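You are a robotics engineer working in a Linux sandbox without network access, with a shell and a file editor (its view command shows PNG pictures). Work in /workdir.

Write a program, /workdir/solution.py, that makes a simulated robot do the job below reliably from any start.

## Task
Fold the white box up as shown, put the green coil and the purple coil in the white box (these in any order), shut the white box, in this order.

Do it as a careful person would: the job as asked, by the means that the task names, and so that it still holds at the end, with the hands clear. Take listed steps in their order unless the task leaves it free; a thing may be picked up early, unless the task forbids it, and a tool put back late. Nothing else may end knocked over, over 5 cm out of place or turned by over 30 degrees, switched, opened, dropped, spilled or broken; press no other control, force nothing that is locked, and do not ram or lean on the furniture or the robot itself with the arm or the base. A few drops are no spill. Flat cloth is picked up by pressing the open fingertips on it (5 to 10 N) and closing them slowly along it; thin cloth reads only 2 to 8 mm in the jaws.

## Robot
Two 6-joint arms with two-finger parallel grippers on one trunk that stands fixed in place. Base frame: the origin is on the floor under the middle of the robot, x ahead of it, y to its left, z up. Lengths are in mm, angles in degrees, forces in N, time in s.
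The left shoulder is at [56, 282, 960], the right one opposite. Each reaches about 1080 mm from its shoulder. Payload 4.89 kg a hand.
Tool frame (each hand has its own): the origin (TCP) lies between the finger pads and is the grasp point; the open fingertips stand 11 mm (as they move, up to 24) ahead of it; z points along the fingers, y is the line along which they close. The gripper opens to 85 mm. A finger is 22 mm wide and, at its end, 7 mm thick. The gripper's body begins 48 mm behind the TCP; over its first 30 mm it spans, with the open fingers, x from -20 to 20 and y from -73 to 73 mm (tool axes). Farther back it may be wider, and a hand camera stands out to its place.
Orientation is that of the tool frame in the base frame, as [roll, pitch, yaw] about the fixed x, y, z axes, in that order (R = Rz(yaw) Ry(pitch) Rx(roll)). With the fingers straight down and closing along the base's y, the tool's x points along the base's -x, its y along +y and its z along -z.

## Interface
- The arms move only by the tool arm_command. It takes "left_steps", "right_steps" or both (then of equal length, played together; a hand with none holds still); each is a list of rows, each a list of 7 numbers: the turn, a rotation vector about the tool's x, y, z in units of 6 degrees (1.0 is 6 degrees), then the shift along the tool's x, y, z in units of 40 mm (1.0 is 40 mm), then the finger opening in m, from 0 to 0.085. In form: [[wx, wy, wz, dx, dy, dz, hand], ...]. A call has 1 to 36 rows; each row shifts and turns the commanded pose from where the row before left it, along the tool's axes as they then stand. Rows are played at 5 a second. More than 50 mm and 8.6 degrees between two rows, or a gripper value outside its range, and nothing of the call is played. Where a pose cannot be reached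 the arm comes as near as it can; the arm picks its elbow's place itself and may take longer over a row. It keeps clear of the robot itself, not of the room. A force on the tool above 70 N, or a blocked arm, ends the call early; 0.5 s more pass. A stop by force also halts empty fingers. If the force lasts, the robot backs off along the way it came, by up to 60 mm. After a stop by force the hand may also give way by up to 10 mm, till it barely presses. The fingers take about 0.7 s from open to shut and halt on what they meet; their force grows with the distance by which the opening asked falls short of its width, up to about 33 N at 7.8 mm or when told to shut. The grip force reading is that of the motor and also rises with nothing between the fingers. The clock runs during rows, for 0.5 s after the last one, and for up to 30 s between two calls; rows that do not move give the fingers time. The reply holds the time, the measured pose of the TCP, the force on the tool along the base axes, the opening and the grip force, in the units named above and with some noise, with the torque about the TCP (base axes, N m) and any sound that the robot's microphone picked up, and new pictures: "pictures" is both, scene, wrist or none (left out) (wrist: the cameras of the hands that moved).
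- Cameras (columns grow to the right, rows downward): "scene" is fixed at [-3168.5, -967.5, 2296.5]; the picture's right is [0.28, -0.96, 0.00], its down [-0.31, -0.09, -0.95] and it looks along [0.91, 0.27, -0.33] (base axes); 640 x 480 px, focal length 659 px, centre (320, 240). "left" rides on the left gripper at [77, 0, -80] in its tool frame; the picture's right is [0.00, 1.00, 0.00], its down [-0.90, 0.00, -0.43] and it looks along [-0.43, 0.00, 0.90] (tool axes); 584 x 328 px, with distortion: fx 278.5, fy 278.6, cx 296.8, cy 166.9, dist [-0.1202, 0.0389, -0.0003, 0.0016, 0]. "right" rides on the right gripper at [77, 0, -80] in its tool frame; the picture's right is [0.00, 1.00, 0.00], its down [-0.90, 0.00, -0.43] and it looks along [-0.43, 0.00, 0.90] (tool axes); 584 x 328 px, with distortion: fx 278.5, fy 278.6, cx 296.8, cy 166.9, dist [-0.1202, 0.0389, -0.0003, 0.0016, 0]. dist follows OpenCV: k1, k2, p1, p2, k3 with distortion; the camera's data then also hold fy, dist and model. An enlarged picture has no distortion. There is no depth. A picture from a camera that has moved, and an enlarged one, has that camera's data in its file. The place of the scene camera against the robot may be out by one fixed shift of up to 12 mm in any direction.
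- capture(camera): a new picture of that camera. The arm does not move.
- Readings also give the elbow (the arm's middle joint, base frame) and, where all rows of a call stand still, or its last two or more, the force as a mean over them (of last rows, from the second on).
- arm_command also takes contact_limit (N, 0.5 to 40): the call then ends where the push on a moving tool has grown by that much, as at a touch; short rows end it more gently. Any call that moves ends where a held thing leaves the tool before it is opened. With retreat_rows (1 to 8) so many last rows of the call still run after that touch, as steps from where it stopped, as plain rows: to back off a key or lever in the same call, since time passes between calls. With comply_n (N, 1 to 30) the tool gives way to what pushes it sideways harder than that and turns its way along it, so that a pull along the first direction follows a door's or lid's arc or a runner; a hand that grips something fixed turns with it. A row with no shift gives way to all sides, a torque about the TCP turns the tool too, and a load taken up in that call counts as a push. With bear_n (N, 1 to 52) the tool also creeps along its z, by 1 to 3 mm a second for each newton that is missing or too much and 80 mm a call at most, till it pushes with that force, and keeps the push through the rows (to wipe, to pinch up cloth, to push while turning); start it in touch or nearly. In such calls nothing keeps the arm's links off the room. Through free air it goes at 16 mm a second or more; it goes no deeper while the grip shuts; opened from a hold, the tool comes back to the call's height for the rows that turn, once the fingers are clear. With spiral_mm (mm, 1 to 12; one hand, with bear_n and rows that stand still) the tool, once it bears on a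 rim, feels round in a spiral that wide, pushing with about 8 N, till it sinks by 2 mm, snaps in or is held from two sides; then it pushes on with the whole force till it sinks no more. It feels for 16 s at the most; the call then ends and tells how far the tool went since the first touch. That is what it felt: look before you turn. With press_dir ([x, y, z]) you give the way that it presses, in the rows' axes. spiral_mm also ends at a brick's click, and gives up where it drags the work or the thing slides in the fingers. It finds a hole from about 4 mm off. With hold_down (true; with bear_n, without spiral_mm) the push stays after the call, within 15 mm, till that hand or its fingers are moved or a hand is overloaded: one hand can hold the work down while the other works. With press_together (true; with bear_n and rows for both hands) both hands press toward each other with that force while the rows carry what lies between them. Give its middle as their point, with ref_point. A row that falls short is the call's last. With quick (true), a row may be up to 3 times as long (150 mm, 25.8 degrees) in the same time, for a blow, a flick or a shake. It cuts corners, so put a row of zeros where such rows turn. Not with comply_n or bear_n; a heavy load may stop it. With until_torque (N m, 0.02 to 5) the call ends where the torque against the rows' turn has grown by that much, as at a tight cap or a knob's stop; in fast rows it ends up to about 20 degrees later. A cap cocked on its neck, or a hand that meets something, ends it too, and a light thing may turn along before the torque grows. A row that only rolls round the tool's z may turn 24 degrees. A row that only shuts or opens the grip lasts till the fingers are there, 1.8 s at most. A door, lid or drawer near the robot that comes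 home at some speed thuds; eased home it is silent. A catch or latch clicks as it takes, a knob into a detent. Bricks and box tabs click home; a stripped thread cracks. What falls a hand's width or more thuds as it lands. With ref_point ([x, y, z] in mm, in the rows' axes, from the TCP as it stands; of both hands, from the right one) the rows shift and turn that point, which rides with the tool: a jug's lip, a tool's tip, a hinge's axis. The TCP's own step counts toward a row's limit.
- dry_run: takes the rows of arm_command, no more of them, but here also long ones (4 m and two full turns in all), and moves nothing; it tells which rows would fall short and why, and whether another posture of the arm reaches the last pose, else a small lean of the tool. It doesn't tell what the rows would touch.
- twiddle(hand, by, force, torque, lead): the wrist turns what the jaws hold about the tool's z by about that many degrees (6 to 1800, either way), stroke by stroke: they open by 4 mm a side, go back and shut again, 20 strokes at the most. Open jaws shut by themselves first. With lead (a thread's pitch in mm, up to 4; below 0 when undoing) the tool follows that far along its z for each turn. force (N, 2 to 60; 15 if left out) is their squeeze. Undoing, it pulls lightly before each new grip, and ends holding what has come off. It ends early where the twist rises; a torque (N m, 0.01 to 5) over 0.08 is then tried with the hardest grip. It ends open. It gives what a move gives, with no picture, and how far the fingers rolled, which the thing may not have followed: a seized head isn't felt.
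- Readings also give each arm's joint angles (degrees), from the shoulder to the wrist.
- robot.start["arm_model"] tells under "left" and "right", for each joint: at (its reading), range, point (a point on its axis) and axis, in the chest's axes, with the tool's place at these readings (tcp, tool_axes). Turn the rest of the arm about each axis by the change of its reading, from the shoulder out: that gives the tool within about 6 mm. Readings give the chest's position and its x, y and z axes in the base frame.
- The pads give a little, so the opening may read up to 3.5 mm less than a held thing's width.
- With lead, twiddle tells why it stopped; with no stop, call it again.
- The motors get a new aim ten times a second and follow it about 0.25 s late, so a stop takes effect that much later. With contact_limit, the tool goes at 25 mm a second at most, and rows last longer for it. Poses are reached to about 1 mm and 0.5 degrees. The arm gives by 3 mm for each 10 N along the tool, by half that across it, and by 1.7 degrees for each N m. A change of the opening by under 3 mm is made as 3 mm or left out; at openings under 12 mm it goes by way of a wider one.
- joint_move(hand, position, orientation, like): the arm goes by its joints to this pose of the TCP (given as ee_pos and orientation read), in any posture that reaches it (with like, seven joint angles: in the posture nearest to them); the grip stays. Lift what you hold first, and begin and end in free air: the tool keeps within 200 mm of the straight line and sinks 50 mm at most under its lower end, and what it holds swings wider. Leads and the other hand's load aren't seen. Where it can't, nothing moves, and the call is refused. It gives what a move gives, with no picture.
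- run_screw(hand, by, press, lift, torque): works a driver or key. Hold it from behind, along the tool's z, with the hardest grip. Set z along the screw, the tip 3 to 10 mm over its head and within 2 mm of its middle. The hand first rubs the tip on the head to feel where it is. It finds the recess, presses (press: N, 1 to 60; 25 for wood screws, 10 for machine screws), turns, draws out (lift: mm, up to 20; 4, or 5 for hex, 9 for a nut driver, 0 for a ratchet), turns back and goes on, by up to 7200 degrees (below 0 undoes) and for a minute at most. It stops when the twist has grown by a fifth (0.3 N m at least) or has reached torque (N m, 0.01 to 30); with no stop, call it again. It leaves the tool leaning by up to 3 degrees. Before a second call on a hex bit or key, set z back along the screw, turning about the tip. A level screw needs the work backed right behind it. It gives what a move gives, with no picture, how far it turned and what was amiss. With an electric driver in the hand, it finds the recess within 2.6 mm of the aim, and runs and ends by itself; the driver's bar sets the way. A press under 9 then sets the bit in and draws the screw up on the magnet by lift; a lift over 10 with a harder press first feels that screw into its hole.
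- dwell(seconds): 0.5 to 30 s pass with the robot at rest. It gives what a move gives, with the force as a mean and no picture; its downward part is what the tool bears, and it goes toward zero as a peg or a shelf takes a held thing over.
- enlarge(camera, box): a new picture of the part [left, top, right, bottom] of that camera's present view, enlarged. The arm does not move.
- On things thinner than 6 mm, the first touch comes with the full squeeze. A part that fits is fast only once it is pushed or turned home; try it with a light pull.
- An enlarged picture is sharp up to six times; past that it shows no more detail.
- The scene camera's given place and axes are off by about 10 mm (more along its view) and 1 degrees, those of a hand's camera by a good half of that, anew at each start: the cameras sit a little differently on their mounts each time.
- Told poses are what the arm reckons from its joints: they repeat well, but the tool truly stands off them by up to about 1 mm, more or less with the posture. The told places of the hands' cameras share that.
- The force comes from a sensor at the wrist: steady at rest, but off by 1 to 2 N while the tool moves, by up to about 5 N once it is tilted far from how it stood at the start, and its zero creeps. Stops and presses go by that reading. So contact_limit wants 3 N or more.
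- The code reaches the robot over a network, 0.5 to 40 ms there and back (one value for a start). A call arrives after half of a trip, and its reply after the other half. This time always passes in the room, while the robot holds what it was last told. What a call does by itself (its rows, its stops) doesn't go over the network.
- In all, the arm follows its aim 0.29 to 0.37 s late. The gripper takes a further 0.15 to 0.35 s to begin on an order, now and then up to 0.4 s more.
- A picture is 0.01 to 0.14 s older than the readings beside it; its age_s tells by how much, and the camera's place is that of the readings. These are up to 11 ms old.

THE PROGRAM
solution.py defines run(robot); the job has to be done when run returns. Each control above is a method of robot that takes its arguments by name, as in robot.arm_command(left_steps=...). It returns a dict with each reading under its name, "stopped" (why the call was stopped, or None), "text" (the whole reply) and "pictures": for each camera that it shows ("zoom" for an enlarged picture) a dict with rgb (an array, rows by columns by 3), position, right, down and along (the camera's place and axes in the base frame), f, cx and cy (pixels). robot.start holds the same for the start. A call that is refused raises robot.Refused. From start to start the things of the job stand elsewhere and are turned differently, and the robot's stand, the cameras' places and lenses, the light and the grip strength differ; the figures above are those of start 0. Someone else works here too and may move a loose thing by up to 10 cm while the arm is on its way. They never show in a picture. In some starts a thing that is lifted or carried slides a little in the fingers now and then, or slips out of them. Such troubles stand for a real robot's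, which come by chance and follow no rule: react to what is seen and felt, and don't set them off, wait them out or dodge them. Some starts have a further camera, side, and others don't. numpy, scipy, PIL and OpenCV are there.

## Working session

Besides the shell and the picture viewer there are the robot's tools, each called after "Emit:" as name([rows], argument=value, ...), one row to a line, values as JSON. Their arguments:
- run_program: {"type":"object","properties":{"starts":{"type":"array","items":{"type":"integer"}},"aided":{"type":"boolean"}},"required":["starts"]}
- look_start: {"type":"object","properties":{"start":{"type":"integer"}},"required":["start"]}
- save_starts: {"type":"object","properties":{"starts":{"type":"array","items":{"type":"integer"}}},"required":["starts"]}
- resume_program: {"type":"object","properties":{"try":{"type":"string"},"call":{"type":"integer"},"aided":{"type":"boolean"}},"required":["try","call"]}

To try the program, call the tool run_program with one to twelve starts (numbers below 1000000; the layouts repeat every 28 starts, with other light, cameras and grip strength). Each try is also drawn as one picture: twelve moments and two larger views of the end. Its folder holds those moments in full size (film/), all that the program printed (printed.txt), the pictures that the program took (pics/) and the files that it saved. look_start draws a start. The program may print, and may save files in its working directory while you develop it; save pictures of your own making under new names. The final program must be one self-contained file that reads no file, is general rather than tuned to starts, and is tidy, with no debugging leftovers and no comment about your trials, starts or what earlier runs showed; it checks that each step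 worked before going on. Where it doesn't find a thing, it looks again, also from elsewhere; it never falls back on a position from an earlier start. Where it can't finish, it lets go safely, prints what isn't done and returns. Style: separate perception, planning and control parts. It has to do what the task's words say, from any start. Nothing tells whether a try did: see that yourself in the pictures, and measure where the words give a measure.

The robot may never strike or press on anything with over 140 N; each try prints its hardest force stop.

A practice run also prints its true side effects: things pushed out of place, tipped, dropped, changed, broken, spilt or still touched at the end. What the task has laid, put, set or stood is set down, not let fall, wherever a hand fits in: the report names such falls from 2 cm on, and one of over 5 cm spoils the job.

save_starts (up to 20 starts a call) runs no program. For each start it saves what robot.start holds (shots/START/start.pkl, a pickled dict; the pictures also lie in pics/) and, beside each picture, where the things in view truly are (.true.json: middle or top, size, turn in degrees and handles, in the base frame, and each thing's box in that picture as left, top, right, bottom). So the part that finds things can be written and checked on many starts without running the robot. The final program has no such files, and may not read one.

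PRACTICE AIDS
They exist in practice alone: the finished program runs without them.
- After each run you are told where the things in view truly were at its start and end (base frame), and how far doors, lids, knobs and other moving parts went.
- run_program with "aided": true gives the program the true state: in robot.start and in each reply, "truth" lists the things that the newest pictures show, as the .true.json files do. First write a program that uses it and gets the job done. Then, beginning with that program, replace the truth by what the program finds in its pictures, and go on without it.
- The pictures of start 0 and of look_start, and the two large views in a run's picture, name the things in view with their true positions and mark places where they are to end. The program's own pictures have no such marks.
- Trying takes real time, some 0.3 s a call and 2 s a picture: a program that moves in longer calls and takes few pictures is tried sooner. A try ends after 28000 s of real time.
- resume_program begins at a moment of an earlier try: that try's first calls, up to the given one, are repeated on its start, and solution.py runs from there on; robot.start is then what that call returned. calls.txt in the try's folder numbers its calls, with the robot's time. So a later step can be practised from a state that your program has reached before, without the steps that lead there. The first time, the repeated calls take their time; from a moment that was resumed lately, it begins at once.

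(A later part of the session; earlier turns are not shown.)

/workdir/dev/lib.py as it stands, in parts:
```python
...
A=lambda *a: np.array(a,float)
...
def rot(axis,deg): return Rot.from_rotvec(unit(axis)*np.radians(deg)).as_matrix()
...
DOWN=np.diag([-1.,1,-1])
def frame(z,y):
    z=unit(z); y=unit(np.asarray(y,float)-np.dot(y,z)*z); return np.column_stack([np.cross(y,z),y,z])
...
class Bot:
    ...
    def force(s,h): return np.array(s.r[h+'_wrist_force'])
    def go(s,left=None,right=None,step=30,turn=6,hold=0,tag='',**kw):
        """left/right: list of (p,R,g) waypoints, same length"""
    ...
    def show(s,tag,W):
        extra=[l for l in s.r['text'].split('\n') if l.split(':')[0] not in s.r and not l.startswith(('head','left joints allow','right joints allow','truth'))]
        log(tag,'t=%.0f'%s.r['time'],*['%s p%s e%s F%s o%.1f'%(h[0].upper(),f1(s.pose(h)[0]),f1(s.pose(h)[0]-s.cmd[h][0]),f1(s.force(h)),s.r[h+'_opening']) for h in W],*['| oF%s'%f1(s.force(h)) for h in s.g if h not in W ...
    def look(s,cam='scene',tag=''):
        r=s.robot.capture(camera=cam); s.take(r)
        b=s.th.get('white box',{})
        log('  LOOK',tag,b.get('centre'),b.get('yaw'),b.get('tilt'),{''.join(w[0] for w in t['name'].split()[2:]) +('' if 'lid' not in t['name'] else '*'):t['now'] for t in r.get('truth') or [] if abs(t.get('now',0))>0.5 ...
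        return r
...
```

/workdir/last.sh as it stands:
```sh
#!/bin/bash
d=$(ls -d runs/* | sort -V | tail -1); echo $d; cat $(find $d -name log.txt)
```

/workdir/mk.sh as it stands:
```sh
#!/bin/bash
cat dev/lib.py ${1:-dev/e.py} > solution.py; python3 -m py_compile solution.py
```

View /workdir/pics/a.png

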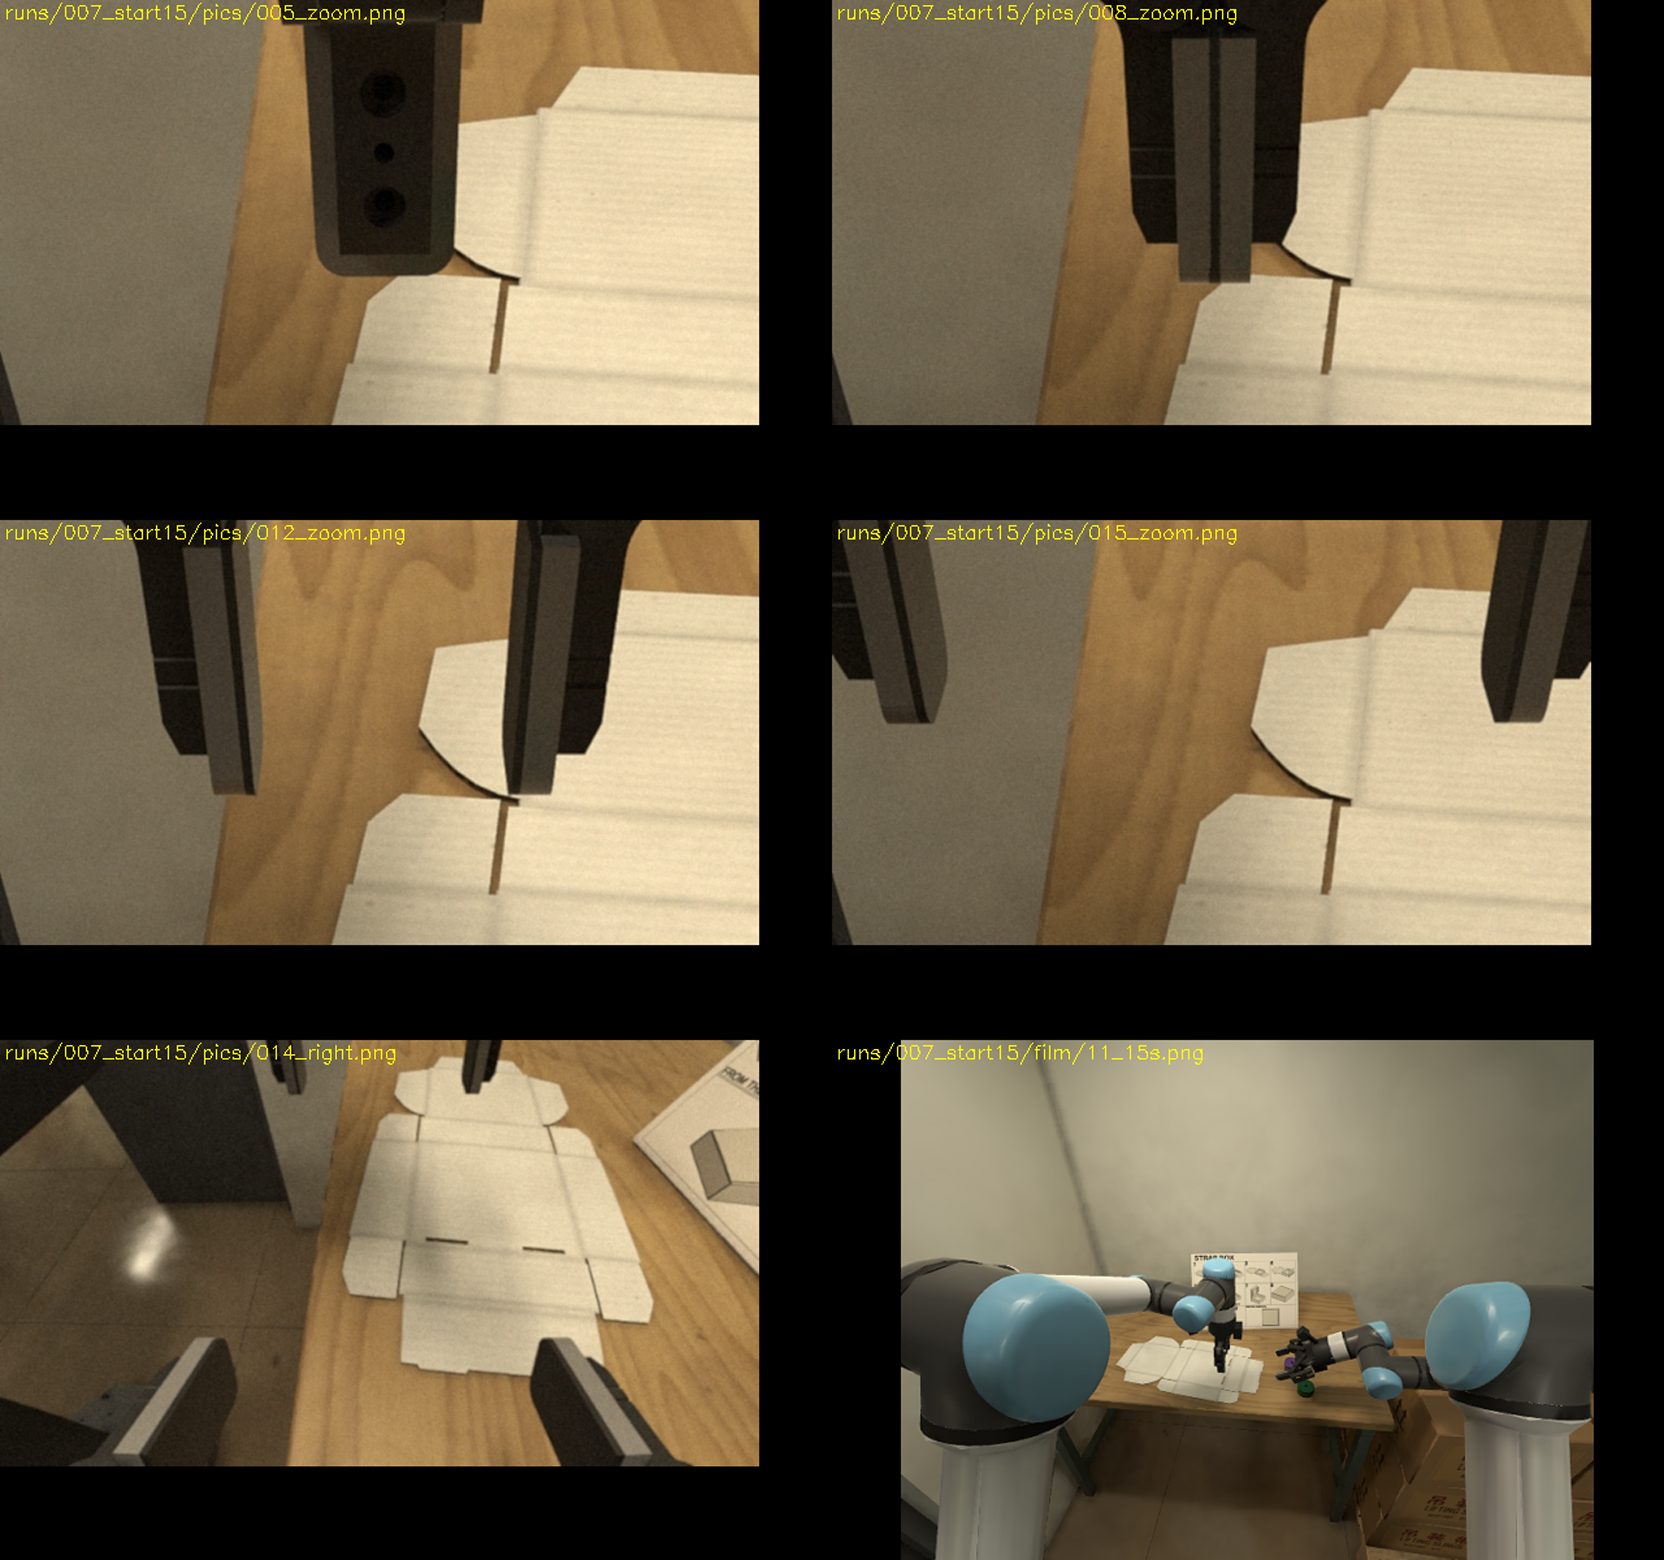

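```bash
cd /workdir; cat > dev/e.py <<'E'
def run(robot):
    b=Bot(robot); c,B=A(731,82,740),rot(Z,-4.1); P=lambda u,v,w: c+B@A(u,v,w)
    U,V=B[:,0],B[:,1]
    RL=rot(U,-30)@B@DOWN
    tip=lambda p,R,t=(0,0,25): p-R@A(*t)
    b.go(left=(tip(P(40,60,12),RL),RL,0),tag='over')
    b.go(left=(tip(P(40,60,12),RL),RL,0),tag='bear',bear_n=20,hold=10,hold_down=True,press_dir=list(RL.T@-Z))
    RR=rot(V,-5)@frame(-Z,-U)
    T=(0,42.5,11)
    b.go(right=[(tip(P(-134,-20,150),RR,T),RR,85),(tip(P(-134,-20,8),RR,T),RR,85)],tag='over')
    b.go(right=(tip(P(-134,-20,-5),RR,T),RR,85),tag='touch',contact_limit=4,step=1)
    for i in range(12):
        b.go(right=(b.cmd['right'][0]+U*1.5,RR,85),hold=2,tag='in')
        if -b.force('right')@U>6: break
    b.look()
    for i in range(1): b.go(right=(b.cmd['right'][0],RR,85),hold=4,tag='wait')
    p=b.cmd['right'][0]
    L=51.5
    for a in (2,5,10,20,30,45):
        t=np.radians(a)
        b.go(right=(p+U*(L*(1-np.cos(t)))+Z*L*np.sin(t),RR,85),hold=2,step=3,tag='a%d'%a)
        b.look()
    b.go(right=(p+U*(-5)+Z*50,RR,85),hold=2,step=10,tag='release')
    b.look()
    robot.capture(camera='right')
E
./mk.sh
```

```text
(no output)
```

Emit:
resume_program(try="004_start2", call=21, aided=true)

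```text
start 2: the program ran to its end; ended at 62 s after 28 calls; force stops 0; side effects: strap box is still touched; picture: runs/008_start2/film.png
truly, at the start (base frame, mm): white box middle [804.0, 107.0, 741.0], turned -2.0 degrees; coil middle [717.0, -217.0, 752.0], turned 16.0 degrees; white box inside top [804.0, 109.0, 743.0], turned -2.0 degrees; coil middle [910.0, -164.0, 752.0], turned 82.0 degrees; white box left lid wing middle [720.0, 312.0, 741.0], turned to 0.0 degrees (shut 90.0, open 0.0); white box left back ear middle [706.0, 212.0, 741.0], turned to 0.0 degrees (shut 90.0, open 0.0); white box left side middle [702.0, 111.0, 741.0], turned to -0.0 degrees (shut 90.0, open 0.0); white box lid middle [812.0, 306.0, 741.0], turned to 0.0 degrees (shut 90.0, open 0.0); white box back wall middle [808.0, 209.0, 741.0], turned to -0.0 degrees (shut 90.0, open 0.0); white box lid flap middle [815.0, 398.0, 741.0], turned to 0.0 degrees (shut 90.0, open 0.0); white box left front ear middle [699.0, 8.0, 741.0], turned to -0.0 degrees (shut 90.0, open 0.0); white box right lid wing middle [903.0, 306.0, 741.0], turned to 0.0 degrees (shut 90.0, open 0.0); white box right back ear middle [910.0, 205.0, 741.0], turned to 0.0 degrees (shut 90.0, open 0.0); white box inner wall middle [798.0, -53.0, 741.0], turned to 0.0 degrees (shut 90.0, open 0.0); white box wall top middle [799.0, -24.0, 741.0], turned to -0.0 degrees (shut 90.0, open 0.0)
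truly, at the end (base frame, mm): white box middle [733.0, 82.0, 741.0], turned -4.0 degrees; white box inside top [733.0, 84.0, 743.0], turned -4.0 degrees; coil middle [910.0, -164.0, 752.0], turned 82.0 degrees; white box back wall middle [740.0, 184.0, 741.0], turned to 0.0 degrees (shut 90.0, open 0.0); white box left side middle [631.0, 89.0, 742.0], turned to 0.3 degrees (shut 90.0, open 0.0); white box right back ear middle [842.0, 176.0, 742.0], turned to 0.0 degrees (shut 90.0, open 0.0); white box right side middle [835.0, 75.0, 742.0], turned to 0.0 degrees (shut 90.0, open 0.0); white box left front ear middle [624.0, -13.0, 742.0], turned to 0.0 degrees (shut 90.0, open 0.0); white box lid middle [747.0, 281.0, 742.0], turned to -0.0 degrees (shut 90.0, open 0.0); white box front wall middle [726.0, -20.0, 742.0], turned to 0.0 degrees (shut 90.0, open 0.0); white box left back ear middle [639.0, 191.0, 742.0], turned to 0.0 degrees (shut 90.0, open 0.0); white box right lid wing middle [839.0, 278.0, 742.0], turned to 0.0 degrees (shut 90.0, open 0.0); white box wall top middle [724.0, -49.0, 742.0], turned to -0.0 degrees (shut 90.0, open 0.0); white box inner wall middle [722.0, -77.0, 742.0], turned to -0.0 degrees (shut 90.0, open 0.0); white box left lid wing middle [656.0, 291.0, 742.0], turned to 0.0 degrees (shut 90.0, open 0.0); white box right front ear middle [828.0, -27.0, 742.0], turned to 0.0 degrees (shut 90.0, open 0.0)
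truly, parts that move: white box left lid wing turns from 90 (shut) to 0 (open) degrees: 0 at the start, 0 to 0 on the way, 0 at the end; white box left back ear turns from 90 (shut) to 0 (open) degrees: 0 at the start, 0 to 0 on the way, 0 at the end; white box left side turns from 90 (shut) to 0 (open) degrees: -0 at the start, -0 to 2.8 on the way, 0.3 at the end; white box lid turns from 90 (shut) to 0 (open) degrees: 0 at the start, 0 to 0 on the way, -0 at the end; white box back wall turns from 90 (shut) to 0 (open) degrees: -0 at the start, -0 to -0 on the way, 0 at the end; white box lid flap turns from 90 (shut) to 0 (open) degrees: 0 at the start, 0 to 0 on the way, 0 at the end; white box left front ear turns from 90 (shut) to 0 (open) degrees: -0 at the start, -0 to -0 on the way, 0 at the end; white box right lid wing turns from 90 (shut) to 0 (open) degrees: 0 at the start, 0 to 0 on the way, 0 at the end
```

```bash
cd /workdir; ./last.sh
```

```text
runs/008_start2
over t=28 L p[776.2, 151.8, 774.1] e[0.1, 0.3, 0.4] F[0.5, -0.2, -1.7] o0.0 | oF[-0.1, -0.3, 0.0] 
bear t=31 L p[776.5, 151.8, 765.0] e[0.0, 0.0, 0.0] F[-5.6, 0.5, 19.1] o0.0 | oF[-0.2, -0.4, -0.2] 
over t=36 R p[637.2, 68.7, 763.2] e[0.0, 0.0, 0.5] F[0.2, 0.2, 0.0] o85.1 | oF[-3.1, -0.3, 20.6] 
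touch t=39 R p[637.3, 68.4, 755.1] e[0.0, 0.0, 0.0] F[0.6, 0.5, 0.7] o85.1 | oF[-3.0, -0.3, 20.0] stopped in row 12 (right hand): the force on the tool changed by as mu
in t=40 R p[638.3, 68.1, 755.1] e[-0.5, -0.2, 0.0] F[-0.4, 0.6, 1.3] o85.1 | oF[-3.0, -0.3, 20.0] 
in t=42 R p[639.8, 68.4, 755.1] e[-0.5, 0.2, 0.0] F[0.7, -0.3, 1.5] o85.1 | oF[-2.5, -0.2, 20.0] 
in t=44 R p[641.3, 68.2, 754.8] e[-0.5, 0.1, -0.3] F[-0.8, 0.6, 1.6] o85.1 | oF[-2.5, -0.2, 19.8] 
in t=45 R p[643.0, 68.4, 755.0] e[-0.3, 0.4, -0.1] F[-0.3, 1.2, 1.5] o85.1 | oF[-2.3, -0.3, 20.0] 
in t=46 R p[644.3, 68.3, 755.0] e[-0.5, 0.4, -0.1] F[-1.1, 0.2, 1.3] o85.1 | oF[-2.3, -0.1, 19.7] 
in t=48 R p[645.1, 68.0, 754.9] e[-1.2, 0.2, -0.2] F[-2.6, 0.8, 1.6] o85.1 | oF[-1.8, -0.1, 19.8] 
in t=49 R p[645.6, 68.1, 754.4] e[-2.2, 0.5, -0.7] F[-7.0, -1.1, 2.2] o85.1 | oF[-0.8, -0.2, 19.4] 
  LOOK  [732.0, 82.0, 741.0] -4.0 0 {}
wait t=51 R p[646.0, 68.0, 754.5] e[-1.8, 0.4, -0.6] F[-6.2, -1.4, 2.3] o85.1 | oF[0.0, 0.2, 19.3] 
a2 t=52 R p[646.3, 67.6, 755.1] e[-1.5, -0.0, -1.8] F[-4.8, -1.4, -0.7] o85.1 | oF[0.2, 0.0, 19.4] 
  LOOK  [733.0, 82.0, 741.0] -4.0 0 {}
a5 t=53 R p[646.6, 67.6, 757.3] e[-1.4, -0.0, -2.3] F[-4.7, -0.6, -1.3] o85.1 | oF[0.6, 0.0, 19.4] 
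  LOOK  [733.0, 82.0, 741.0] -4.0 0 {'ls': 2.8}
a10 t=55 R p[648.5, 68.0, 763.5] e[-0.1, 0.4, -0.5] F[-0.1, 0.4, -0.4] o85.1 | oF[0.6, -0.1, 19.3] 
  LOOK  [733.0, 82.0, 741.0] -4.0 0 {}
a20 t=57 R p[650.7, 67.5, 771.8] e[-0.2, 0.1, -0.9] F[-0.2, 0.1, -0.4] o85.1 | oF[0.7, 0.1, 19.4] 
  LOOK  [733.0, 82.0, 741.0] -4.0 0 {}
a30 t=58 R p[655.2, 67.6, 780.2] e[0.5, 0.4, -0.6] F[-0.1, 0.1, -0.6] o85.1 | oF[0.6, 0.0, 19.5] 
  LOOK  [733.0, 82.0, 741.0] -4.0 0 {}
a45 t=61 R p[662.2, 67.0, 790.7] e[-0.6, 0.4, -0.8] F[0.0, 0.2, -0.8] o85.1 | oF[0.8, 0.3, 19.3] 
  LOOK  [733.0, 82.0, 741.0] -4.0 0 {}
release t=62 R p[642.2, 68.5, 804.5] e[-0.6, 0.5, -0.6] F[0.3, 0.1, -0.5] o85.1 | oF[0.8, 0.2, 19.1] 
  LOOK  [733.0, 82.0, 741.0] -4.0 0 {}
```

```bash
cd /workdir; cat > dev/e.py <<'E'
def run(robot):
    b=Bot(robot); c,B=A(731,82,740),rot(Z,-4.1); P=lambda u,v,w: c+B@A(u,v,w)
    U,V=B[:,0],B[:,1]
    RL=rot(U,-30)@B@DOWN
    tip=lambda p,R,t=(0,0,25): p-R@A(*t)
    b.go(left=(tip(P(40,60,12),RL),RL,0),tag='over')
    b.go(left=(tip(P(40,60,12),RL),RL,0),tag='bear',bear_n=35,hold=10,hold_down=True,press_dir=list(RL.T@-Z))
    RR=rot(V,-3)@frame(-Z,-U)
    T=(0,42.5,11)
    b.go(right=[(tip(P(-134,0,150),RR,T),RR,85),(tip(P(-134,0,8),RR,T),RR,85)],tag='over')
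    b.go(right=(tip(P(-134,0,-5),RR,T),RR,85),tag='touch',contact_limit=4,step=1)
    b.go(right=(b.cmd['right'][0]+U*6,RR,85),hold=2,tag='in',step=2)
    for i in range(12):
        b.go(right=(b.cmd['right'][0]+U*1.5,RR,85),hold=2,tag='in')
        if -b.force('right')@U>12: break
    b.look()
    p=b.cmd['right'][0]
    L=51.5
    for a in (2,4,6,8,10,13,16,20,30,45):
        t=np.radians(a)
        b.go(right=(p+U*(L*(1-np.cos(t)))+Z*L*np.sin(t),RR,85),hold=2,step=3,tag='a%d'%a)
        b.look()
    b.go(right=(p+U*(-5)+Z*20,RR,85),hold=2,step=10,tag='release')
    b.look()
    robot.capture(camera='right')
E
./mk.sh
```

```text
(no output)
```

Emit:
resume_program(try="004_start2", call=21, aided=true)

```text
start 2: the program ran to its end; ended at 65 s after 34 calls; force stops 0; side effects: strap box is still touched; picture: runs/009_start2/film.png
truly, at the start (base frame, mm): white box middle [804.0, 107.0, 741.0], turned -2.0 degrees; coil middle [717.0, -217.0, 752.0], turned 16.0 degrees; white box inside top [804.0, 109.0, 743.0], turned -2.0 degrees; coil middle [910.0, -164.0, 752.0], turned 82.0 degrees; white box left lid wing middle [720.0, 312.0, 741.0], turned to 0.0 degrees (shut 90.0, open 0.0); white box left back ear middle [706.0, 212.0, 741.0], turned to 0.0 degrees (shut 90.0, open 0.0); white box left side middle [702.0, 111.0, 741.0], turned to -0.0 degrees (shut 90.0, open 0.0); white box lid middle [812.0, 306.0, 741.0], turned to 0.0 degrees (shut 90.0, open 0.0); white box back wall middle [808.0, 209.0, 741.0], turned to -0.0 degrees (shut 90.0, open 0.0); white box lid flap middle [815.0, 398.0, 741.0], turned to 0.0 degrees (shut 90.0, open 0.0); white box left front ear middle [699.0, 8.0, 741.0], turned to -0.0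 degrees (shut 90.0, open 0.0); white box right lid wing middle [903.0, 306.0, 741.0], turned to 0.0 degrees (shut 90.0, open 0.0); white box right back ear middle [910.0, 205.0, 741.0], turned to 0.0 degrees (shut 90.0, open 0.0); white box inner wall middle [798.0, -53.0, 741.0], turned to 0.0 degrees (shut 90.0, open 0.0); white box wall top middle [799.0, -24.0, 741.0], turned to -0.0 degrees (shut 90.0, open 0.0)
truly, at the end (base frame, mm): white box middle [735.0, 83.0, 741.0], turned -4.0 degrees; white box inside top [735.0, 84.0, 743.0], turned -4.0 degrees; coil middle [910.0, -164.0, 752.0], turned 82.0 degrees; white box left side middle [633.0, 90.0, 742.0], turned to 0.2 degrees (shut 90.0, open 0.0); white box back wall middle [742.0, 185.0, 741.0], turned to 0.0 degrees (shut 90.0, open 0.0); white box right back ear middle [844.0, 177.0, 742.0], turned to 0.0 degrees (shut 90.0, open 0.0); white box right side middle [837.0, 75.0, 742.0], turned to 0.0 degrees (shut 90.0, open 0.0); white box left front ear middle [626.0, -12.0, 742.0], turned to 0.0 degrees (shut 90.0, open 0.0); white box left back ear middle [641.0, 191.0, 742.0], turned to 0.0 degrees (shut 90.0, open 0.0); white box lid middle [749.0, 281.0, 742.0], turned to -0.0 degrees (shut 90.0, open 0.0); white box front wall middle [728.0, -19.0, 742.0], turned to 0.0 degrees (shut 90.0, open 0.0); white box right lid wing middle [841.0, 278.0, 742.0], turned to 0.0 degrees (shut 90.0, open 0.0); white box wall top middle [726.0, -48.0, 742.0], turned to -0.0 degrees (shut 90.0, open 0.0); white box inner wall middle [723.0, -77.0, 742.0], turned to -0.0 degrees (shut 90.0, open 0.0); white box left lid wing middle [658.0, 291.0, 742.0], turned to 0.0 degrees (shut 90.0, open 0.0); white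 box right front ear middle [829.0, -27.0, 742.0], turned to 0.0 degrees (shut 90.0, open 0.0)
truly, parts that move: white box left lid wing turns from 90 (shut) to 0 (open) degrees: 0 at the start, 0 to 0 on the way, 0 at the end; white box left back ear turns from 90 (shut) to 0 (open) degrees: 0 at the start, 0 to 0 on the way, 0 at the end; white box left side turns from 90 (shut) to 0 (open) degrees: -0 at the start, -0 to 12.8 on the way, 0.2 at the end; white box lid turns from 90 (shut) to 0 (open) degrees: 0 at the start, 0 to 0 on the way, -0 at the end; white box back wall turns from 90 (shut) to 0 (open) degrees: -0 at the start, -0 to -0 on the way, 0 at the end; white box lid flap turns from 90 (shut) to 0 (open) degrees: 0 at the start, 0 to 0 on the way, 0 at the end; white box left front ear turns from 90 (shut) to 0 (open) degrees: -0 at the start, -0 to -0 on the way, 0 at the end; white box right lid wing turns from 90 (shut) to 0 (open) degrees: 0 at the start, 0 to 0 on the way, 0 at the end
```

```bash
cd /workdir; ./last.sh
```

```text
runs/009_start2
over t=29 L p[776.7, 152.1, 773.9] e[0.6, 0.6, 0.2] F[0.5, -0.5, -1.2] o0.0 | oF[0.2, -0.5, -0.1] 
bear t=32 L p[776.8, 152.3, 764.7] e[0.0, 0.0, 0.0] F[-7.6, 0.1, 34.6] o0.0 | oF[0.2, -0.3, -0.2] 
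over t=37 R p[639.3, 89.0, 761.4] e[0.2, 0.4, 0.2] F[-0.2, 0.1, 0.4] o85.1 | oF[-5.4, -0.4, 34.3] 
touch t=40 R p[639.3, 88.8, 753.3] e[0.0, 0.0, 0.0] F[0.6, 0.3, 1.7] o85.1 | oF[-4.5, -0.2, 34.2] stopped in row 13 (right hand): the force on the tool changed by as mu
in t=42 R p[644.4, 88.3, 753.6] e[-0.9, -0.1, 0.3] F[-1.1, -0.6, 1.5] o85.1 | oF[-4.2, -0.4, 33.8] 
in t=43 R p[646.6, 88.0, 753.7] e[-0.2, -0.3, 0.4] F[-1.0, 0.1, 1.2] o85.1 | oF[-3.9, -0.4, 33.9] 
in t=44 R p[647.1, 88.2, 753.7] e[-1.2, 0.0, 0.4] F[-3.5, -1.6, 1.1] o85.1 | oF[-3.5, -0.5, 33.7] 
in t=46 R p[647.5, 88.0, 753.4] e[-2.3, -0.0, 0.1] F[-6.4, -0.3, 1.1] o85.1 | oF[-2.6, -0.5, 33.5] 
in t=47 R p[648.0, 88.1, 753.3] e[-3.3, 0.2, 0.0] F[-9.7, -3.1, 2.2] o85.6 | oF[-1.4, -0.4, 32.9] 
in t=48 R p[648.4, 88.2, 753.2] e[-4.4, 0.4, -0.1] F[-12.7, -3.3, 2.4] o85.6 | oF[0.1, 1.1, 34.3] 
  LOOK  [733.0, 82.0, 741.0] -4.0 0 {}
a2 t=50 R p[649.0, 88.1, 754.1] e[-3.8, 0.3, -1.0] F[-10.6, -2.9, 0.0] o85.6 | oF[0.1, 1.1, 34.4] 
  LOOK  [734.0, 82.0, 741.0] -4.0 0 {'ls': 0.6}
a4 t=51 R p[649.6, 88.1, 755.5] e[-3.3, 0.3, -1.4] F[-9.6, -2.7, -0.8] o85.6 | oF[0.9, 1.0, 34.4] 
  LOOK  [734.0, 82.0, 741.0] -4.0 0 {'ls': 2.2}
a6 t=52 R p[649.8, 87.9, 756.6] e[-3.2, 0.1, -2.1] F[-9.9, -2.7, -0.5] o85.6 | oF[1.8, 1.2, 34.2] 
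  LOOK  [734.0, 82.0, 741.0] -4.0 0 {'ls': 3.8}
a8 t=54 R p[650.2, 87.9, 758.8] e[-3.1, 0.1, -1.7] F[-9.1, -2.6, -1.0] o85.6 | oF[2.3, 1.1, 34.0] 
  LOOK  [735.0, 83.0, 741.0] -4.0 0 {'ls': 6.2}
a10 t=55 R p[650.4, 88.1, 759.8] e[-3.1, 0.3, -2.4] F[-6.8, -1.9, -1.2] o85.1 | oF[2.6, 0.6, 34.0] 
  LOOK  [735.0, 83.0, 741.0] -4.0 0 {'ls': 7.3}
a13 t=56 R p[651.2, 88.1, 762.6] e[-2.9, 0.4, -2.3] F[-8.0, -2.0, -1.7] o85.6 | oF[3.0, 0.7, 34.0] 
  LOOK  [735.0, 83.0, 741.0] -4.0 0 {'ls': 10.3}
a16 t=58 R p[651.7, 88.0, 764.8] e[-3.1, 0.3, -2.7] F[-7.7, -1.2, -2.2] o85.1 | oF[3.5, 0.5, 33.8] 
  LOOK  [735.0, 83.0, 741.0] -4.0 0 {'ls': 12.8}
a20 t=59 R p[655.7, 87.4, 770.7] e[-0.2, -0.2, -0.2] F[-0.2, 0.1, -0.3] o85.1 | oF[3.1, 0.6, 34.1] 
  LOOK  [735.0, 83.0, 741.0] -4.0 0 {}
a30 t=61 R p[659.2, 87.1, 779.1] e[-0.4, -0.2, 0.1] F[0.1, 0.0, -0.2] o85.1 | oF[3.0, 0.7, 34.2] 
  LOOK  [735.0, 83.0, 741.0] -4.0 0 {}
a45 t=63 R p[667.4, 87.0, 789.1] e[-0.4, 0.2, -0.6] F[0.0, -0.2, -0.4] o85.1 | oF[2.9, 0.7, 34.1] 
  LOOK  [735.0, 83.0, 741.0] -4.0 0 {}
release t=65 R p[646.7, 88.3, 772.8] e[-1.1, 0.1, -0.5] F[0.1, -0.1, -0.2] o85.1 | oF[2.8, 0.5, 34.0] 
  LOOK  [735.0, 83.0, 741.0] -4.0 0 {}
```

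```bash
cd /workdir; cat > dev/e.py <<'E'
def run(robot):
    b=Bot(robot); c,B=A(731,82,740),rot(Z,-4.1); P=lambda u,v,w: c+B@A(u,v,w)
    U,V=B[:,0],B[:,1]
    RL=rot(U,-30)@B@DOWN
    tip=lambda p,R,t=(0,0,25): p-R@A(*t)
    b.go(left=(tip(P(40,30,12),RL),RL,0),tag='over')
    b.go(left=(tip(P(40,30,12),RL),RL,0),tag='bear',bear_n=45,hold=10,hold_down=True,press_dir=list(RL.T@-Z))
    RR=rot(V,-3)@frame(-Z,-U)
    T=(0,42.5,11)
    b.go(right=[(tip(P(-134,10,150),RR,T),RR,85),(tip(P(-134,10,8),RR,T),RR,85)],tag='over')
    b.go(right=(tip(P(-134,10,-5),RR,T),RR,85),tag='touch',contact_limit=4,step=1)
    b.go(right=(b.cmd['right'][0]+U*12,RR,85),hold=2,tag='in',step=2)
    for i in range(12):
        b.go(right=(b.cmd['right'][0]+U*2,RR,85),hold=2,tag='in')
        if -b.force('right')@U>18: break
    b.look()
    p=b.cmd['right'][0]
    L=51.5
    for a in (8,16,24,32,40,50,60):
        t=np.radians(a)
        b.go(right=(p+U*(L*(1-np.cos(t))+1)+Z*L*np.sin(t),RR,85),hold=2,step=3,tag='a%d'%a)
        b.look()
    b.go(right=(p+U*(-15)+Z*20,RR,85),hold=2,step=10,tag='release')
    b.look()
    robot.capture(camera='right')
E
./mk.sh
```

```text
(no output)
```

Emit:
resume_program(try="004_start2", call=21, aided=true)

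```text
start 2: the program ran to its end; ended at 61 s after 26 calls; force stops 0; side effects: strap box is still touched; picture: runs/010_start2/film.png
truly, at the start (base frame, mm): white box middle [804.0, 107.0, 741.0], turned -2.0 degrees; coil middle [717.0, -217.0, 752.0], turned 16.0 degrees; white box inside top [804.0, 109.0, 743.0], turned -2.0 degrees; coil middle [910.0, -164.0, 752.0], turned 82.0 degrees; white box left lid wing middle [720.0, 312.0, 741.0], turned to 0.0 degrees (shut 90.0, open 0.0); white box left back ear middle [706.0, 212.0, 741.0], turned to 0.0 degrees (shut 90.0, open 0.0); white box left side middle [702.0, 111.0, 741.0], turned to -0.0 degrees (shut 90.0, open 0.0); white box lid middle [812.0, 306.0, 741.0], turned to 0.0 degrees (shut 90.0, open 0.0); white box back wall middle [808.0, 209.0, 741.0], turned to -0.0 degrees (shut 90.0, open 0.0); white box lid flap middle [815.0, 398.0, 741.0], turned to 0.0 degrees (shut 90.0, open 0.0); white box left front ear middle [699.0, 8.0, 741.0], turned to -0.0 degrees (shut 90.0, open 0.0); white box right lid wing middle [903.0, 306.0, 741.0], turned to 0.0 degrees (shut 90.0, open 0.0); white box right back ear middle [910.0, 205.0, 741.0], turned to 0.0 degrees (shut 90.0, open 0.0); white box inner wall middle [798.0, -53.0, 741.0], turned to 0.0 degrees (shut 90.0, open 0.0); white box wall top middle [799.0, -24.0, 741.0], turned to -0.0 degrees (shut 90.0, open 0.0)
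truly, at the end (base frame, mm): white box middle [737.0, 83.0, 741.0], turned -4.0 degrees; white box inside top [737.0, 84.0, 743.0], turned -4.0 degrees; coil middle [910.0, -164.0, 752.0], turned 82.0 degrees; white box left side middle [638.0, 90.0, 753.0], turned to 25.5 degrees (shut 90.0, open 0.0); white box back wall middle [745.0, 185.0, 741.0], turned to 0.0 degrees (shut 90.0, open 0.0); white box right side middle [839.0, 75.0, 742.0], turned to 0.0 degrees (shut 90.0, open 0.0); white box left back ear middle [646.0, 192.0, 752.0], turned to 0.0 degrees (shut 90.0, open 0.0); white box left front ear middle [630.0, -12.0, 752.0], turned to 0.0 degrees (shut 90.0, open 0.0); white box front wall middle [729.0, -19.0, 742.0], turned to 0.0 degrees (shut 90.0, open 0.0); white box right front ear middle [831.0, -27.0, 742.0], turned to 0.0 degrees (shut 90.0, open 0.0); white box lid middle [752.0, 281.0, 742.0], turned to -0.0 degrees (shut 90.0, open 0.0); white box right lid wing middle [844.0, 277.0, 742.0], turned to 0.0 degrees (shut 90.0, open 0.0); white box wall top middle [727.0, -48.0, 742.0], turned to -0.0 degrees (shut 90.0, open 0.0); white box left lid wing middle [661.0, 291.0, 742.0], turned to 0.0 degrees (shut 90.0, open 0.0); white box inner wall middle [725.0, -77.0, 742.0], turned to -0.0 degrees (shut 90.0, open 0.0); white box lid flap middle [759.0, 373.0, 742.0], turned to -0.0 degrees (shut 90.0, open 0.0)
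truly, parts that move: white box left lid wing turns from 90 (shut) to 0 (open) degrees: 0 at the start, 0 to 0 on the way, 0 at the end; white box left back ear turns from 90 (shut) to 0 (open) degrees: 0 at the start, 0 to 0 on the way, 0 at the end; white box left side turns from 90 (shut) to 0 (open) degrees: -0 at the start, -0 to 52.9 on the way, 25.5 at the end; white box lid turns from 90 (shut) to 0 (open) degrees: 0 at the start, 0 to 0 on the way, -0 at the end; white box back wall turns from 90 (shut) to 0 (open) degrees: -0 at the start, -0 to -0 on the way, 0 at the end; white box lid flap turns from 90 (shut) to 0 (open) degrees: 0 at the start, 0 to 0 on the way, -0 at the end; white box left front ear turns from 90 (shut) to 0 (open) degrees: -0 at the start, -0 to -0 on the way, 0 at the end; white box right lid wing turns from 90 (shut) to 0 (open) degrees: 0 at the start, 0 to 0 on the way, 0 at the end
```

```bash
cd /workdir; ./last.sh
```

```text
runs/010_start2
over t=29 L p[773.8, 122.2, 773.6] e[-0.1, 0.7, -0.1] F[0.5, -0.3, -1.7] o0.0 | oF[0.2, -0.4, -0.4] 
bear t=32 L p[774.0, 122.3, 764.6] e[0.0, 0.0, 0.0] F[-13.7, 0.5, 44.5] o0.0 | oF[0.1, -0.5, 0.1] 
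over t=37 R p[640.2, 99.3, 761.3] e[0.4, 0.7, 0.1] F[-0.1, -0.2, 0.1] o85.1 | oF[-11.5, -0.1, 44.1] 
touch t=40 R p[639.7, 98.6, 753.3] e[0.0, 0.0, 0.0] F[0.3, 0.2, 1.1] o85.1 | oF[-10.1, 0.1, 43.8] stopped in row 12 (right hand): the force on the tool changed by as mu
in t=42 R p[648.9, 98.3, 753.1] e[-2.8, 0.6, -0.2] F[-8.2, 0.3, 1.6] o85.6 | oF[-8.2, -0.2, 43.1] 
in t=44 R p[649.7, 98.2, 752.8] e[-4.0, 0.6, -0.5] F[-11.9, 0.7, 0.7] o85.6 | oF[-5.6, -0.4, 42.4] 
in t=45 R p[650.8, 98.3, 752.8] e[-4.9, 0.8, -0.5] F[-15.3, -1.3, 1.9] o85.6 | oF[-2.1, 0.5, 43.4] 
in t=46 R p[651.7, 98.3, 752.7] e[-6.0, 1.0, -0.6] F[-18.9, -1.9, 2.6] o85.6 | oF[0.0, -0.2, 42.7] 
  LOOK  [735.0, 82.0, 741.0] -4.0 0 {}
a8 t=48 R p[652.6, 98.2, 758.1] e[-6.6, 1.0, -2.4] F[-18.4, -1.8, 0.1] o85.6 | oF[2.3, -0.4, 42.1] 
  LOOK  [736.0, 82.0, 741.0] -4.0 0 {'ls': 6.2}
a16 t=50 R p[654.9, 98.0, 765.8] e[-5.7, 0.9, -1.7] F[-17.5, -1.4, -0.1] o85.6 | oF[2.5, -1.0, 44.1] 
  LOOK  [737.0, 82.0, 741.0] -4.0 0 {'ls': 14.9}
a24 t=52 R p[658.1, 97.9, 773.5] e[-5.0, 1.0, -0.7] F[-14.3, -0.4, 1.6] o85.6 | oF[3.5, -1.1, 44.0] 
  LOOK  [737.0, 82.0, 741.0] -4.0 0 {'ls': 24.4}
a32 t=53 R p[662.3, 97.7, 781.1] e[-4.2, 1.0, 0.5] F[-11.4, 0.3, 3.1] o85.6 | oF[3.8, -0.9, 44.0] 
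  LOOK  [737.0, 83.0, 741.0] -4.0 0 {'ls': 33.9}
a40 t=55 R p[667.3, 97.4, 787.4] e[-3.4, 1.0, 1.0] F[-9.3, 0.3, 3.6] o85.6 | oF[3.9, -0.6, 44.0] 
  LOOK  [737.0, 83.0, 741.0] -4.0 0 {'ls': 43.0}
a50 t=57 R p[674.9, 97.3, 794.4] e[-2.1, 1.4, 1.6] F[-7.4, 0.4, 3.4] o85.6 | oF[4.1, -0.9, 44.3] 
  LOOK  [737.0, 83.0, 741.0] -4.0 0 {'ls': 52.9}
a60 t=59 R p[683.8, 96.2, 798.0] e[-0.5, 0.8, 0.1] F[-0.1, 0.1, -0.1] o85.1 | oF[3.1, -0.8, 44.6] 
  LOOK  [737.0, 83.0, 741.0] -4.0 0 {'ls': 25.5}
release t=61 R p[642.5, 99.1, 773.6] e[-0.2, 0.7, 0.3] F[0.3, -0.2, 0.5] o85.1 | oF[3.2, -0.6, 44.6] 
  LOOK  [737.0, 83.0, 741.0] -4.0 0 {'ls': 25.5}
```

```bash
cd /workdir; tail -1 runs/010_start2/calls.txt; cat > dev/e.py <<'E'
def run(robot):
    b=Bot(robot); c,B=A(737,83,740),rot(Z,-4.1); P=lambda u,v,w: c+B@A(u,v,w)
    U,V=B[:,0],B[:,1]
    RR=rot(U,15)@frame(-Z,-U)
    tip=lambda p,R,t=(0,0,25): p-R@A(*t)
    T=(0,-7,25)
    b.look()
    b.go(right=[(tip(P(-150,-20,100),RR,T),RR,85)],tag='over')
    b.go(right=[(tip(P(-150,-20,100),RR,T),RR,0)],hold=2,tag='over')
    def at(a):
        t=np.radians(a)
        if a<=90: return tip(P(-76.5-51.5*np.cos(t)-1.5*np.sin(t)-5,-20,max(6,1.5+51.5*np.sin(t)-12)),RR,T)
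        return tip(P(-76.5-41*np.cos(t)-1.5*np.sin(t),-20,1.5+41*np.sin(t)-1.5*np.cos(t)),RR,T)
    b.go(right=[(tip(P(-150,-20,8),RR,T),RR,0)],tag='down')
    a0=20
    for a1 in (90,110,120,130,130,140,150,165):
        b.go(right=[(at(a),RR,0) for a in range(a0,a1+1,5)],hold=2,step=8,tag='to%d'%a1); b.look()
        if a1==130 and a0==85: 
            b.r=robot.dwell(seconds=20); b.show('dwell',['right']); b.look()
        a0=a1-45
        b.go(right=[(at(a),RR,0) for a in range(a1,a0-1,-5)],hold=2,step=8,tag='back'); b.look()
    b.r=robot.dwell(seconds=30); b.look()
E
./mk.sh
```

```text
47 60.8 s capture
```

Emit:
resume_program(try="010_start2", call=47, aided=true)

```text
start 2: the program ran to its end; ended at 174 s after 40 calls; force stops 0; side effects: strap box is still touched; strap box left side is still touched; picture: runs/011_start2/film.png
truly, at the start (base frame, mm): white box middle [804.0, 107.0, 741.0], turned -2.0 degrees; coil middle [717.0, -217.0, 752.0], turned 16.0 degrees; white box inside top [804.0, 109.0, 743.0], turned -2.0 degrees; coil middle [910.0, -164.0, 752.0], turned 82.0 degrees; white box left lid wing middle [720.0, 312.0, 741.0], turned to 0.0 degrees (shut 90.0, open 0.0); white box left back ear middle [706.0, 212.0, 741.0], turned to 0.0 degrees (shut 90.0, open 0.0); white box left side middle [702.0, 111.0, 741.0], turned to -0.0 degrees (shut 90.0, open 0.0); white box lid middle [812.0, 306.0, 741.0], turned to 0.0 degrees (shut 90.0, open 0.0); white box back wall middle [808.0, 209.0, 741.0], turned to -0.0 degrees (shut 90.0, open 0.0); white box lid flap middle [815.0, 398.0, 741.0], turned to 0.0 degrees (shut 90.0, open 0.0); white box left front ear middle [699.0, 8.0, 741.0], turned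 to -0.0 degrees (shut 90.0, open 0.0); white box right lid wing middle [903.0, 306.0, 741.0], turned to 0.0 degrees (shut 90.0, open 0.0); white box right back ear middle [910.0, 205.0, 741.0], turned to 0.0 degrees (shut 90.0, open 0.0); white box inner wall middle [798.0, -53.0, 741.0], turned to 0.0 degrees (shut 90.0, open 0.0); white box wall top middle [799.0, -24.0, 741.0], turned to -0.0 degrees (shut 90.0, open 0.0)
truly, at the end (base frame, mm): white box middle [737.0, 82.0, 741.0], turned -4.0 degrees; coil middle [717.0, -217.0, 752.0], turned 16.0 degrees; white box inside top [737.0, 84.0, 743.0], turned -4.0 degrees; coil middle [910.0, -164.0, 752.0], turned 82.0 degrees; white box left side middle [674.0, 87.0, 764.0], turned to 120.9 degrees (shut 90.0, open 0.0); white box back wall middle [744.0, 184.0, 741.0], turned to 0.0 degrees (shut 90.0, open 0.0); white box right side middle [839.0, 75.0, 742.0], turned to 0.0 degrees (shut 90.0, open 0.0); white box left front ear middle [655.0, -11.0, 771.0], turned to -28.4 degrees (shut 90.0, open 0.0); white box right back ear middle [846.0, 177.0, 742.0], turned to 0.0 degrees (shut 90.0, open 0.0); white box front wall middle [730.0, -20.0, 742.0], turned to -0.0 degrees (shut 90.0, open 0.0); white box left back ear middle [669.0, 186.0, 770.0], turned to -28.4 degrees (shut 90.0, open 0.0); white box wall top middle [728.0, -48.0, 742.0], turned to -0.0 degrees (shut 90.0, open 0.0); white box inner wall middle [725.0, -77.0, 742.0], turned to -0.0 degrees (shut 90.0, open 0.0); white box right front ear middle [831.0, -27.0, 742.0], turned to -0.0 degrees (shut 90.0, open 0.0); white box lid middle [752.0, 281.0, 742.0], turned to -0.0 degrees (shut 90.0, open 0.0); white box right lid wing middle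 [843.0, 278.0, 742.0], turned to 0.0 degrees (shut 90.0, open 0.0)
truly, parts that move: white box left lid wing turns from 90 (shut) to 0 (open) degrees: 0 at the start, 0 to 0 on the way, 0 at the end; white box left back ear turns from 90 (shut) to 0 (open) degrees: 0 at the start, -46.9 to 0 on the way, -28.4 at the end; white box left side turns from 90 (shut) to 0 (open) degrees: -0 at the start, -0 to 152.4 on the way, 120.9 at the end; white box lid turns from 90 (shut) to 0 (open) degrees: 0 at the start, 0 to 0 on the way, -0 at the end; white box back wall turns from 90 (shut) to 0 (open) degrees: -0 at the start, -0 to -0 on the way, 0 at the end; white box lid flap turns from 90 (shut) to 0 (open) degrees: 0 at the start, 0 to 0 on the way, -0 at the end; white box left front ear turns from 90 (shut) to 0 (open) degrees: -0 at the start, -46.9 to -0 on the way, -28.4 at the end; white box right lid wing turns from 90 (shut) to 0 (open) degrees: 0 at the start, 0 to 0 on the way, 0 at the end
```

```bash
cd /workdir; ./last.sh
```

```text
runs/011_start2
  LOOK  [737.0, 83.0, 741.0] -4.0 0 {'ls': 25.5}
over t=62 R p[578.1, 67.5, 864.0] e[-0.4, -0.3, -0.1] F[-0.1, -0.7, -0.8] o85.1 | oF[2.8, -0.5, 45.0] 
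over t=65 R p[578.5, 67.4, 864.4] e[-0.0, -0.4, 0.3] F[-0.3, -1.0, -0.8] o0.0 | oF[2.9, -0.7, 44.8] 
down t=66 R p[577.9, 67.2, 772.5] e[-0.6, -0.6, 0.4] F[0.0, -0.7, 0.0] o0.0 | oF[2.7, -0.7, 45.2] 
to90 t=71 R p[644.5, 62.5, 807.2] e[-0.8, -0.5, 2.1] F[-3.9, -0.2, 3.2] o0.0 | oF[3.3, -0.6, 44.3] 
  LOOK  [737.0, 83.0, 741.0] -4.0 0 {'ls': 89.2}
back t=74 R p[609.4, 65.5, 790.4] e[-0.1, -0.1, 0.3] F[-0.6, -0.8, -0.3] o0.0 | oF[2.9, -0.6, 44.7] 
  LOOK  [737.0, 83.0, 741.0] -4.0 0 {'ls': 44.8}
to110 t=78 R p[664.0, 60.9, 804.4] e[-0.4, -0.8, -0.3] F[-3.6, -1.4, 0.1] o0.0 | oF[3.3, -0.5, 44.5] 
  LOOK  [737.0, 83.0, 741.0] -4.0 0 {'ls': 111.6}
back t=81 R p[623.3, 63.7, 800.3] e[-0.5, -0.9, -0.0] F[0.1, -1.2, -0.4] o0.0 | oF[2.8, -0.5, 44.8] 
  LOOK  [737.0, 83.0, 741.0] -4.0 0 {'ls': 64.6}
to120 t=85 R p[670.0, 60.9, 802.3] e[-1.0, -0.3, 0.4] F[-3.4, -0.9, -0.4] o0.0 | oF[3.1, -0.3, 44.8] 
  LOOK  [737.0, 83.0, 741.0] -4.0 0 {'ls': 119.5}
back t=88 R p[631.7, 63.5, 803.0] e[-0.4, -0.5, -0.4] F[-0.4, -0.9, -0.5] o0.0 | oF[3.0, -0.3, 44.8] 
  LOOK  [737.0, 83.0, 741.0] -4.0 0 {'ls': 74.9}
to130 t=92 R p[676.2, 60.6, 798.5] e[-0.8, -0.2, 0.5] F[-2.3, 0.6, 1.3] o0.0 | oF[3.0, -0.7, 44.6] 
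  LOOK  [737.0, 83.0, 741.0] -4.0 0 {'ls': 128.3}
back t=96 R p[640.4, 62.8, 805.3] e[-0.5, -0.6, 0.3] F[-0.4, -0.4, -0.6] o0.0 | oF[2.8, -0.5, 44.7] 
  LOOK  [737.0, 83.0, 741.0] -4.0 0 {'ls': 84.8}
to130 t=99 R p[676.1, 60.4, 798.5] e[-0.9, -0.4, 0.5] F[-2.7, 0.5, 0.6] o0.0 | oF[3.1, -0.5, 44.7] 
  LOOK  [737.0, 83.0, 741.0] -4.0 0 {'ls': 128.0}
dwell t=120 R p[676.3, 60.0, 798.6] e[-0.7, -0.8, 0.6] F[-2.0, -0.2, 1.0] o0.0 | oF[2.8, -0.8, 44.7] 
  LOOK  [737.0, 82.0, 741.0] -4.0 0 {'ls': 128.1}
back t=123 R p[640.7, 62.9, 804.9] e[-0.2, -0.5, -0.1] F[-0.5, -0.6, -0.2] o0.0 | oF[2.6, -0.7, 45.0] 
  LOOK  [737.0, 82.0, 741.0] -4.0 0 {'ls': 85.1}
to140 t=127 R p[681.3, 59.9, 794.2] e[-0.9, -0.5, 1.0] F[-4.5, -2.1, 3.2] o0.0 | oF[3.0, -0.6, 44.6] 
  LOOK  [737.0, 82.0, 741.0] -4.0 0 {'ls': 136.2, 'lfe': -3.3, 'lbe': -3.3}
back t=130 R p[653.6, 61.7, 806.6] e[-0.3, -0.7, -0.0] F[-0.5, -0.7, -0.2] o0.0 | oF[2.5, -0.4, 45.0] 
  LOOK  [737.0, 82.0, 741.0] -4.0 0 {'ls': 99.6, 'lfe': -1.1, 'lbe': -1.1}
to150 t=133 R p[684.6, 59.7, 790.7] e[-1.9, -0.4, 3.3] F[-6.6, 0.4, 7.7] o0.0 | oF[3.4, -0.5, 44.1] 
  LOOK  [737.0, 82.0, 741.0] -4.0 0 {'ls': 142.2, 'lfe': -16.0, 'lbe': -16.0}
back t=136 R p[660.5, 61.2, 805.7] e[-0.5, -0.7, 0.1] F[-0.2, -0.5, 0.3] o0.0 | oF[2.7, -0.6, 44.7] 
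  LOOK  [737.0, 82.0, 741.0] -4.0 0 {'ls': 107.7, 'lfe': -3.1, 'lbe': -3.0}
to165 t=140 R p[688.8, 59.5, 785.1] e[-2.1, -0.3, 7.4] F[-10.0, -1.0, 14.2] o0.0 | oF[3.9, -0.7, 44.0] 
  LOOK  [737.0, 82.0, 741.0] -4.0 0 {'ls': 152.4, 'lfe': -46.9, 'lbe': -46.9}
back t=143 R p[671.1, 60.5, 801.7] e[0.1, -0.7, -0.2] F[-1.1, -1.5, -0.1] o0.0 | oF[2.7, -0.5, 44.9] 
  LOOK  [737.0, 82.0, 741.0] -4.0 0 {'ls': 120.9, 'lfe': -28.4, 'lbe': -28.4}
  LOOK  [737.0, 82.0, 741.0] -4.0 0 {'ls': 120.9, 'lfe': -28.4, 'lbe': -28.4}
```

```bash
cd /workdir; python3 - <<'E'
s=open('dev/e.py').read()
s=s[:s.index('    a0=20')]+'''    a0=20
    for a1 in (70,90,110,125,135,135,145):
        b.go(right=[(at(a),RR,0) for a in range(a0,a1+1,5)],hold=2,step=8,tag='to%d'%a1); b.look()
        b.go(right=[(at(a),RR,0) for a in range(a1,a0-1,-5)],hold=2,step=8,tag='back'); b.look()
    b.r=robot.dwell(seconds=30); b.look()
'''
open('dev/e.py','w').write(s)
E
./mk.sh
```

```text
(no output)
```

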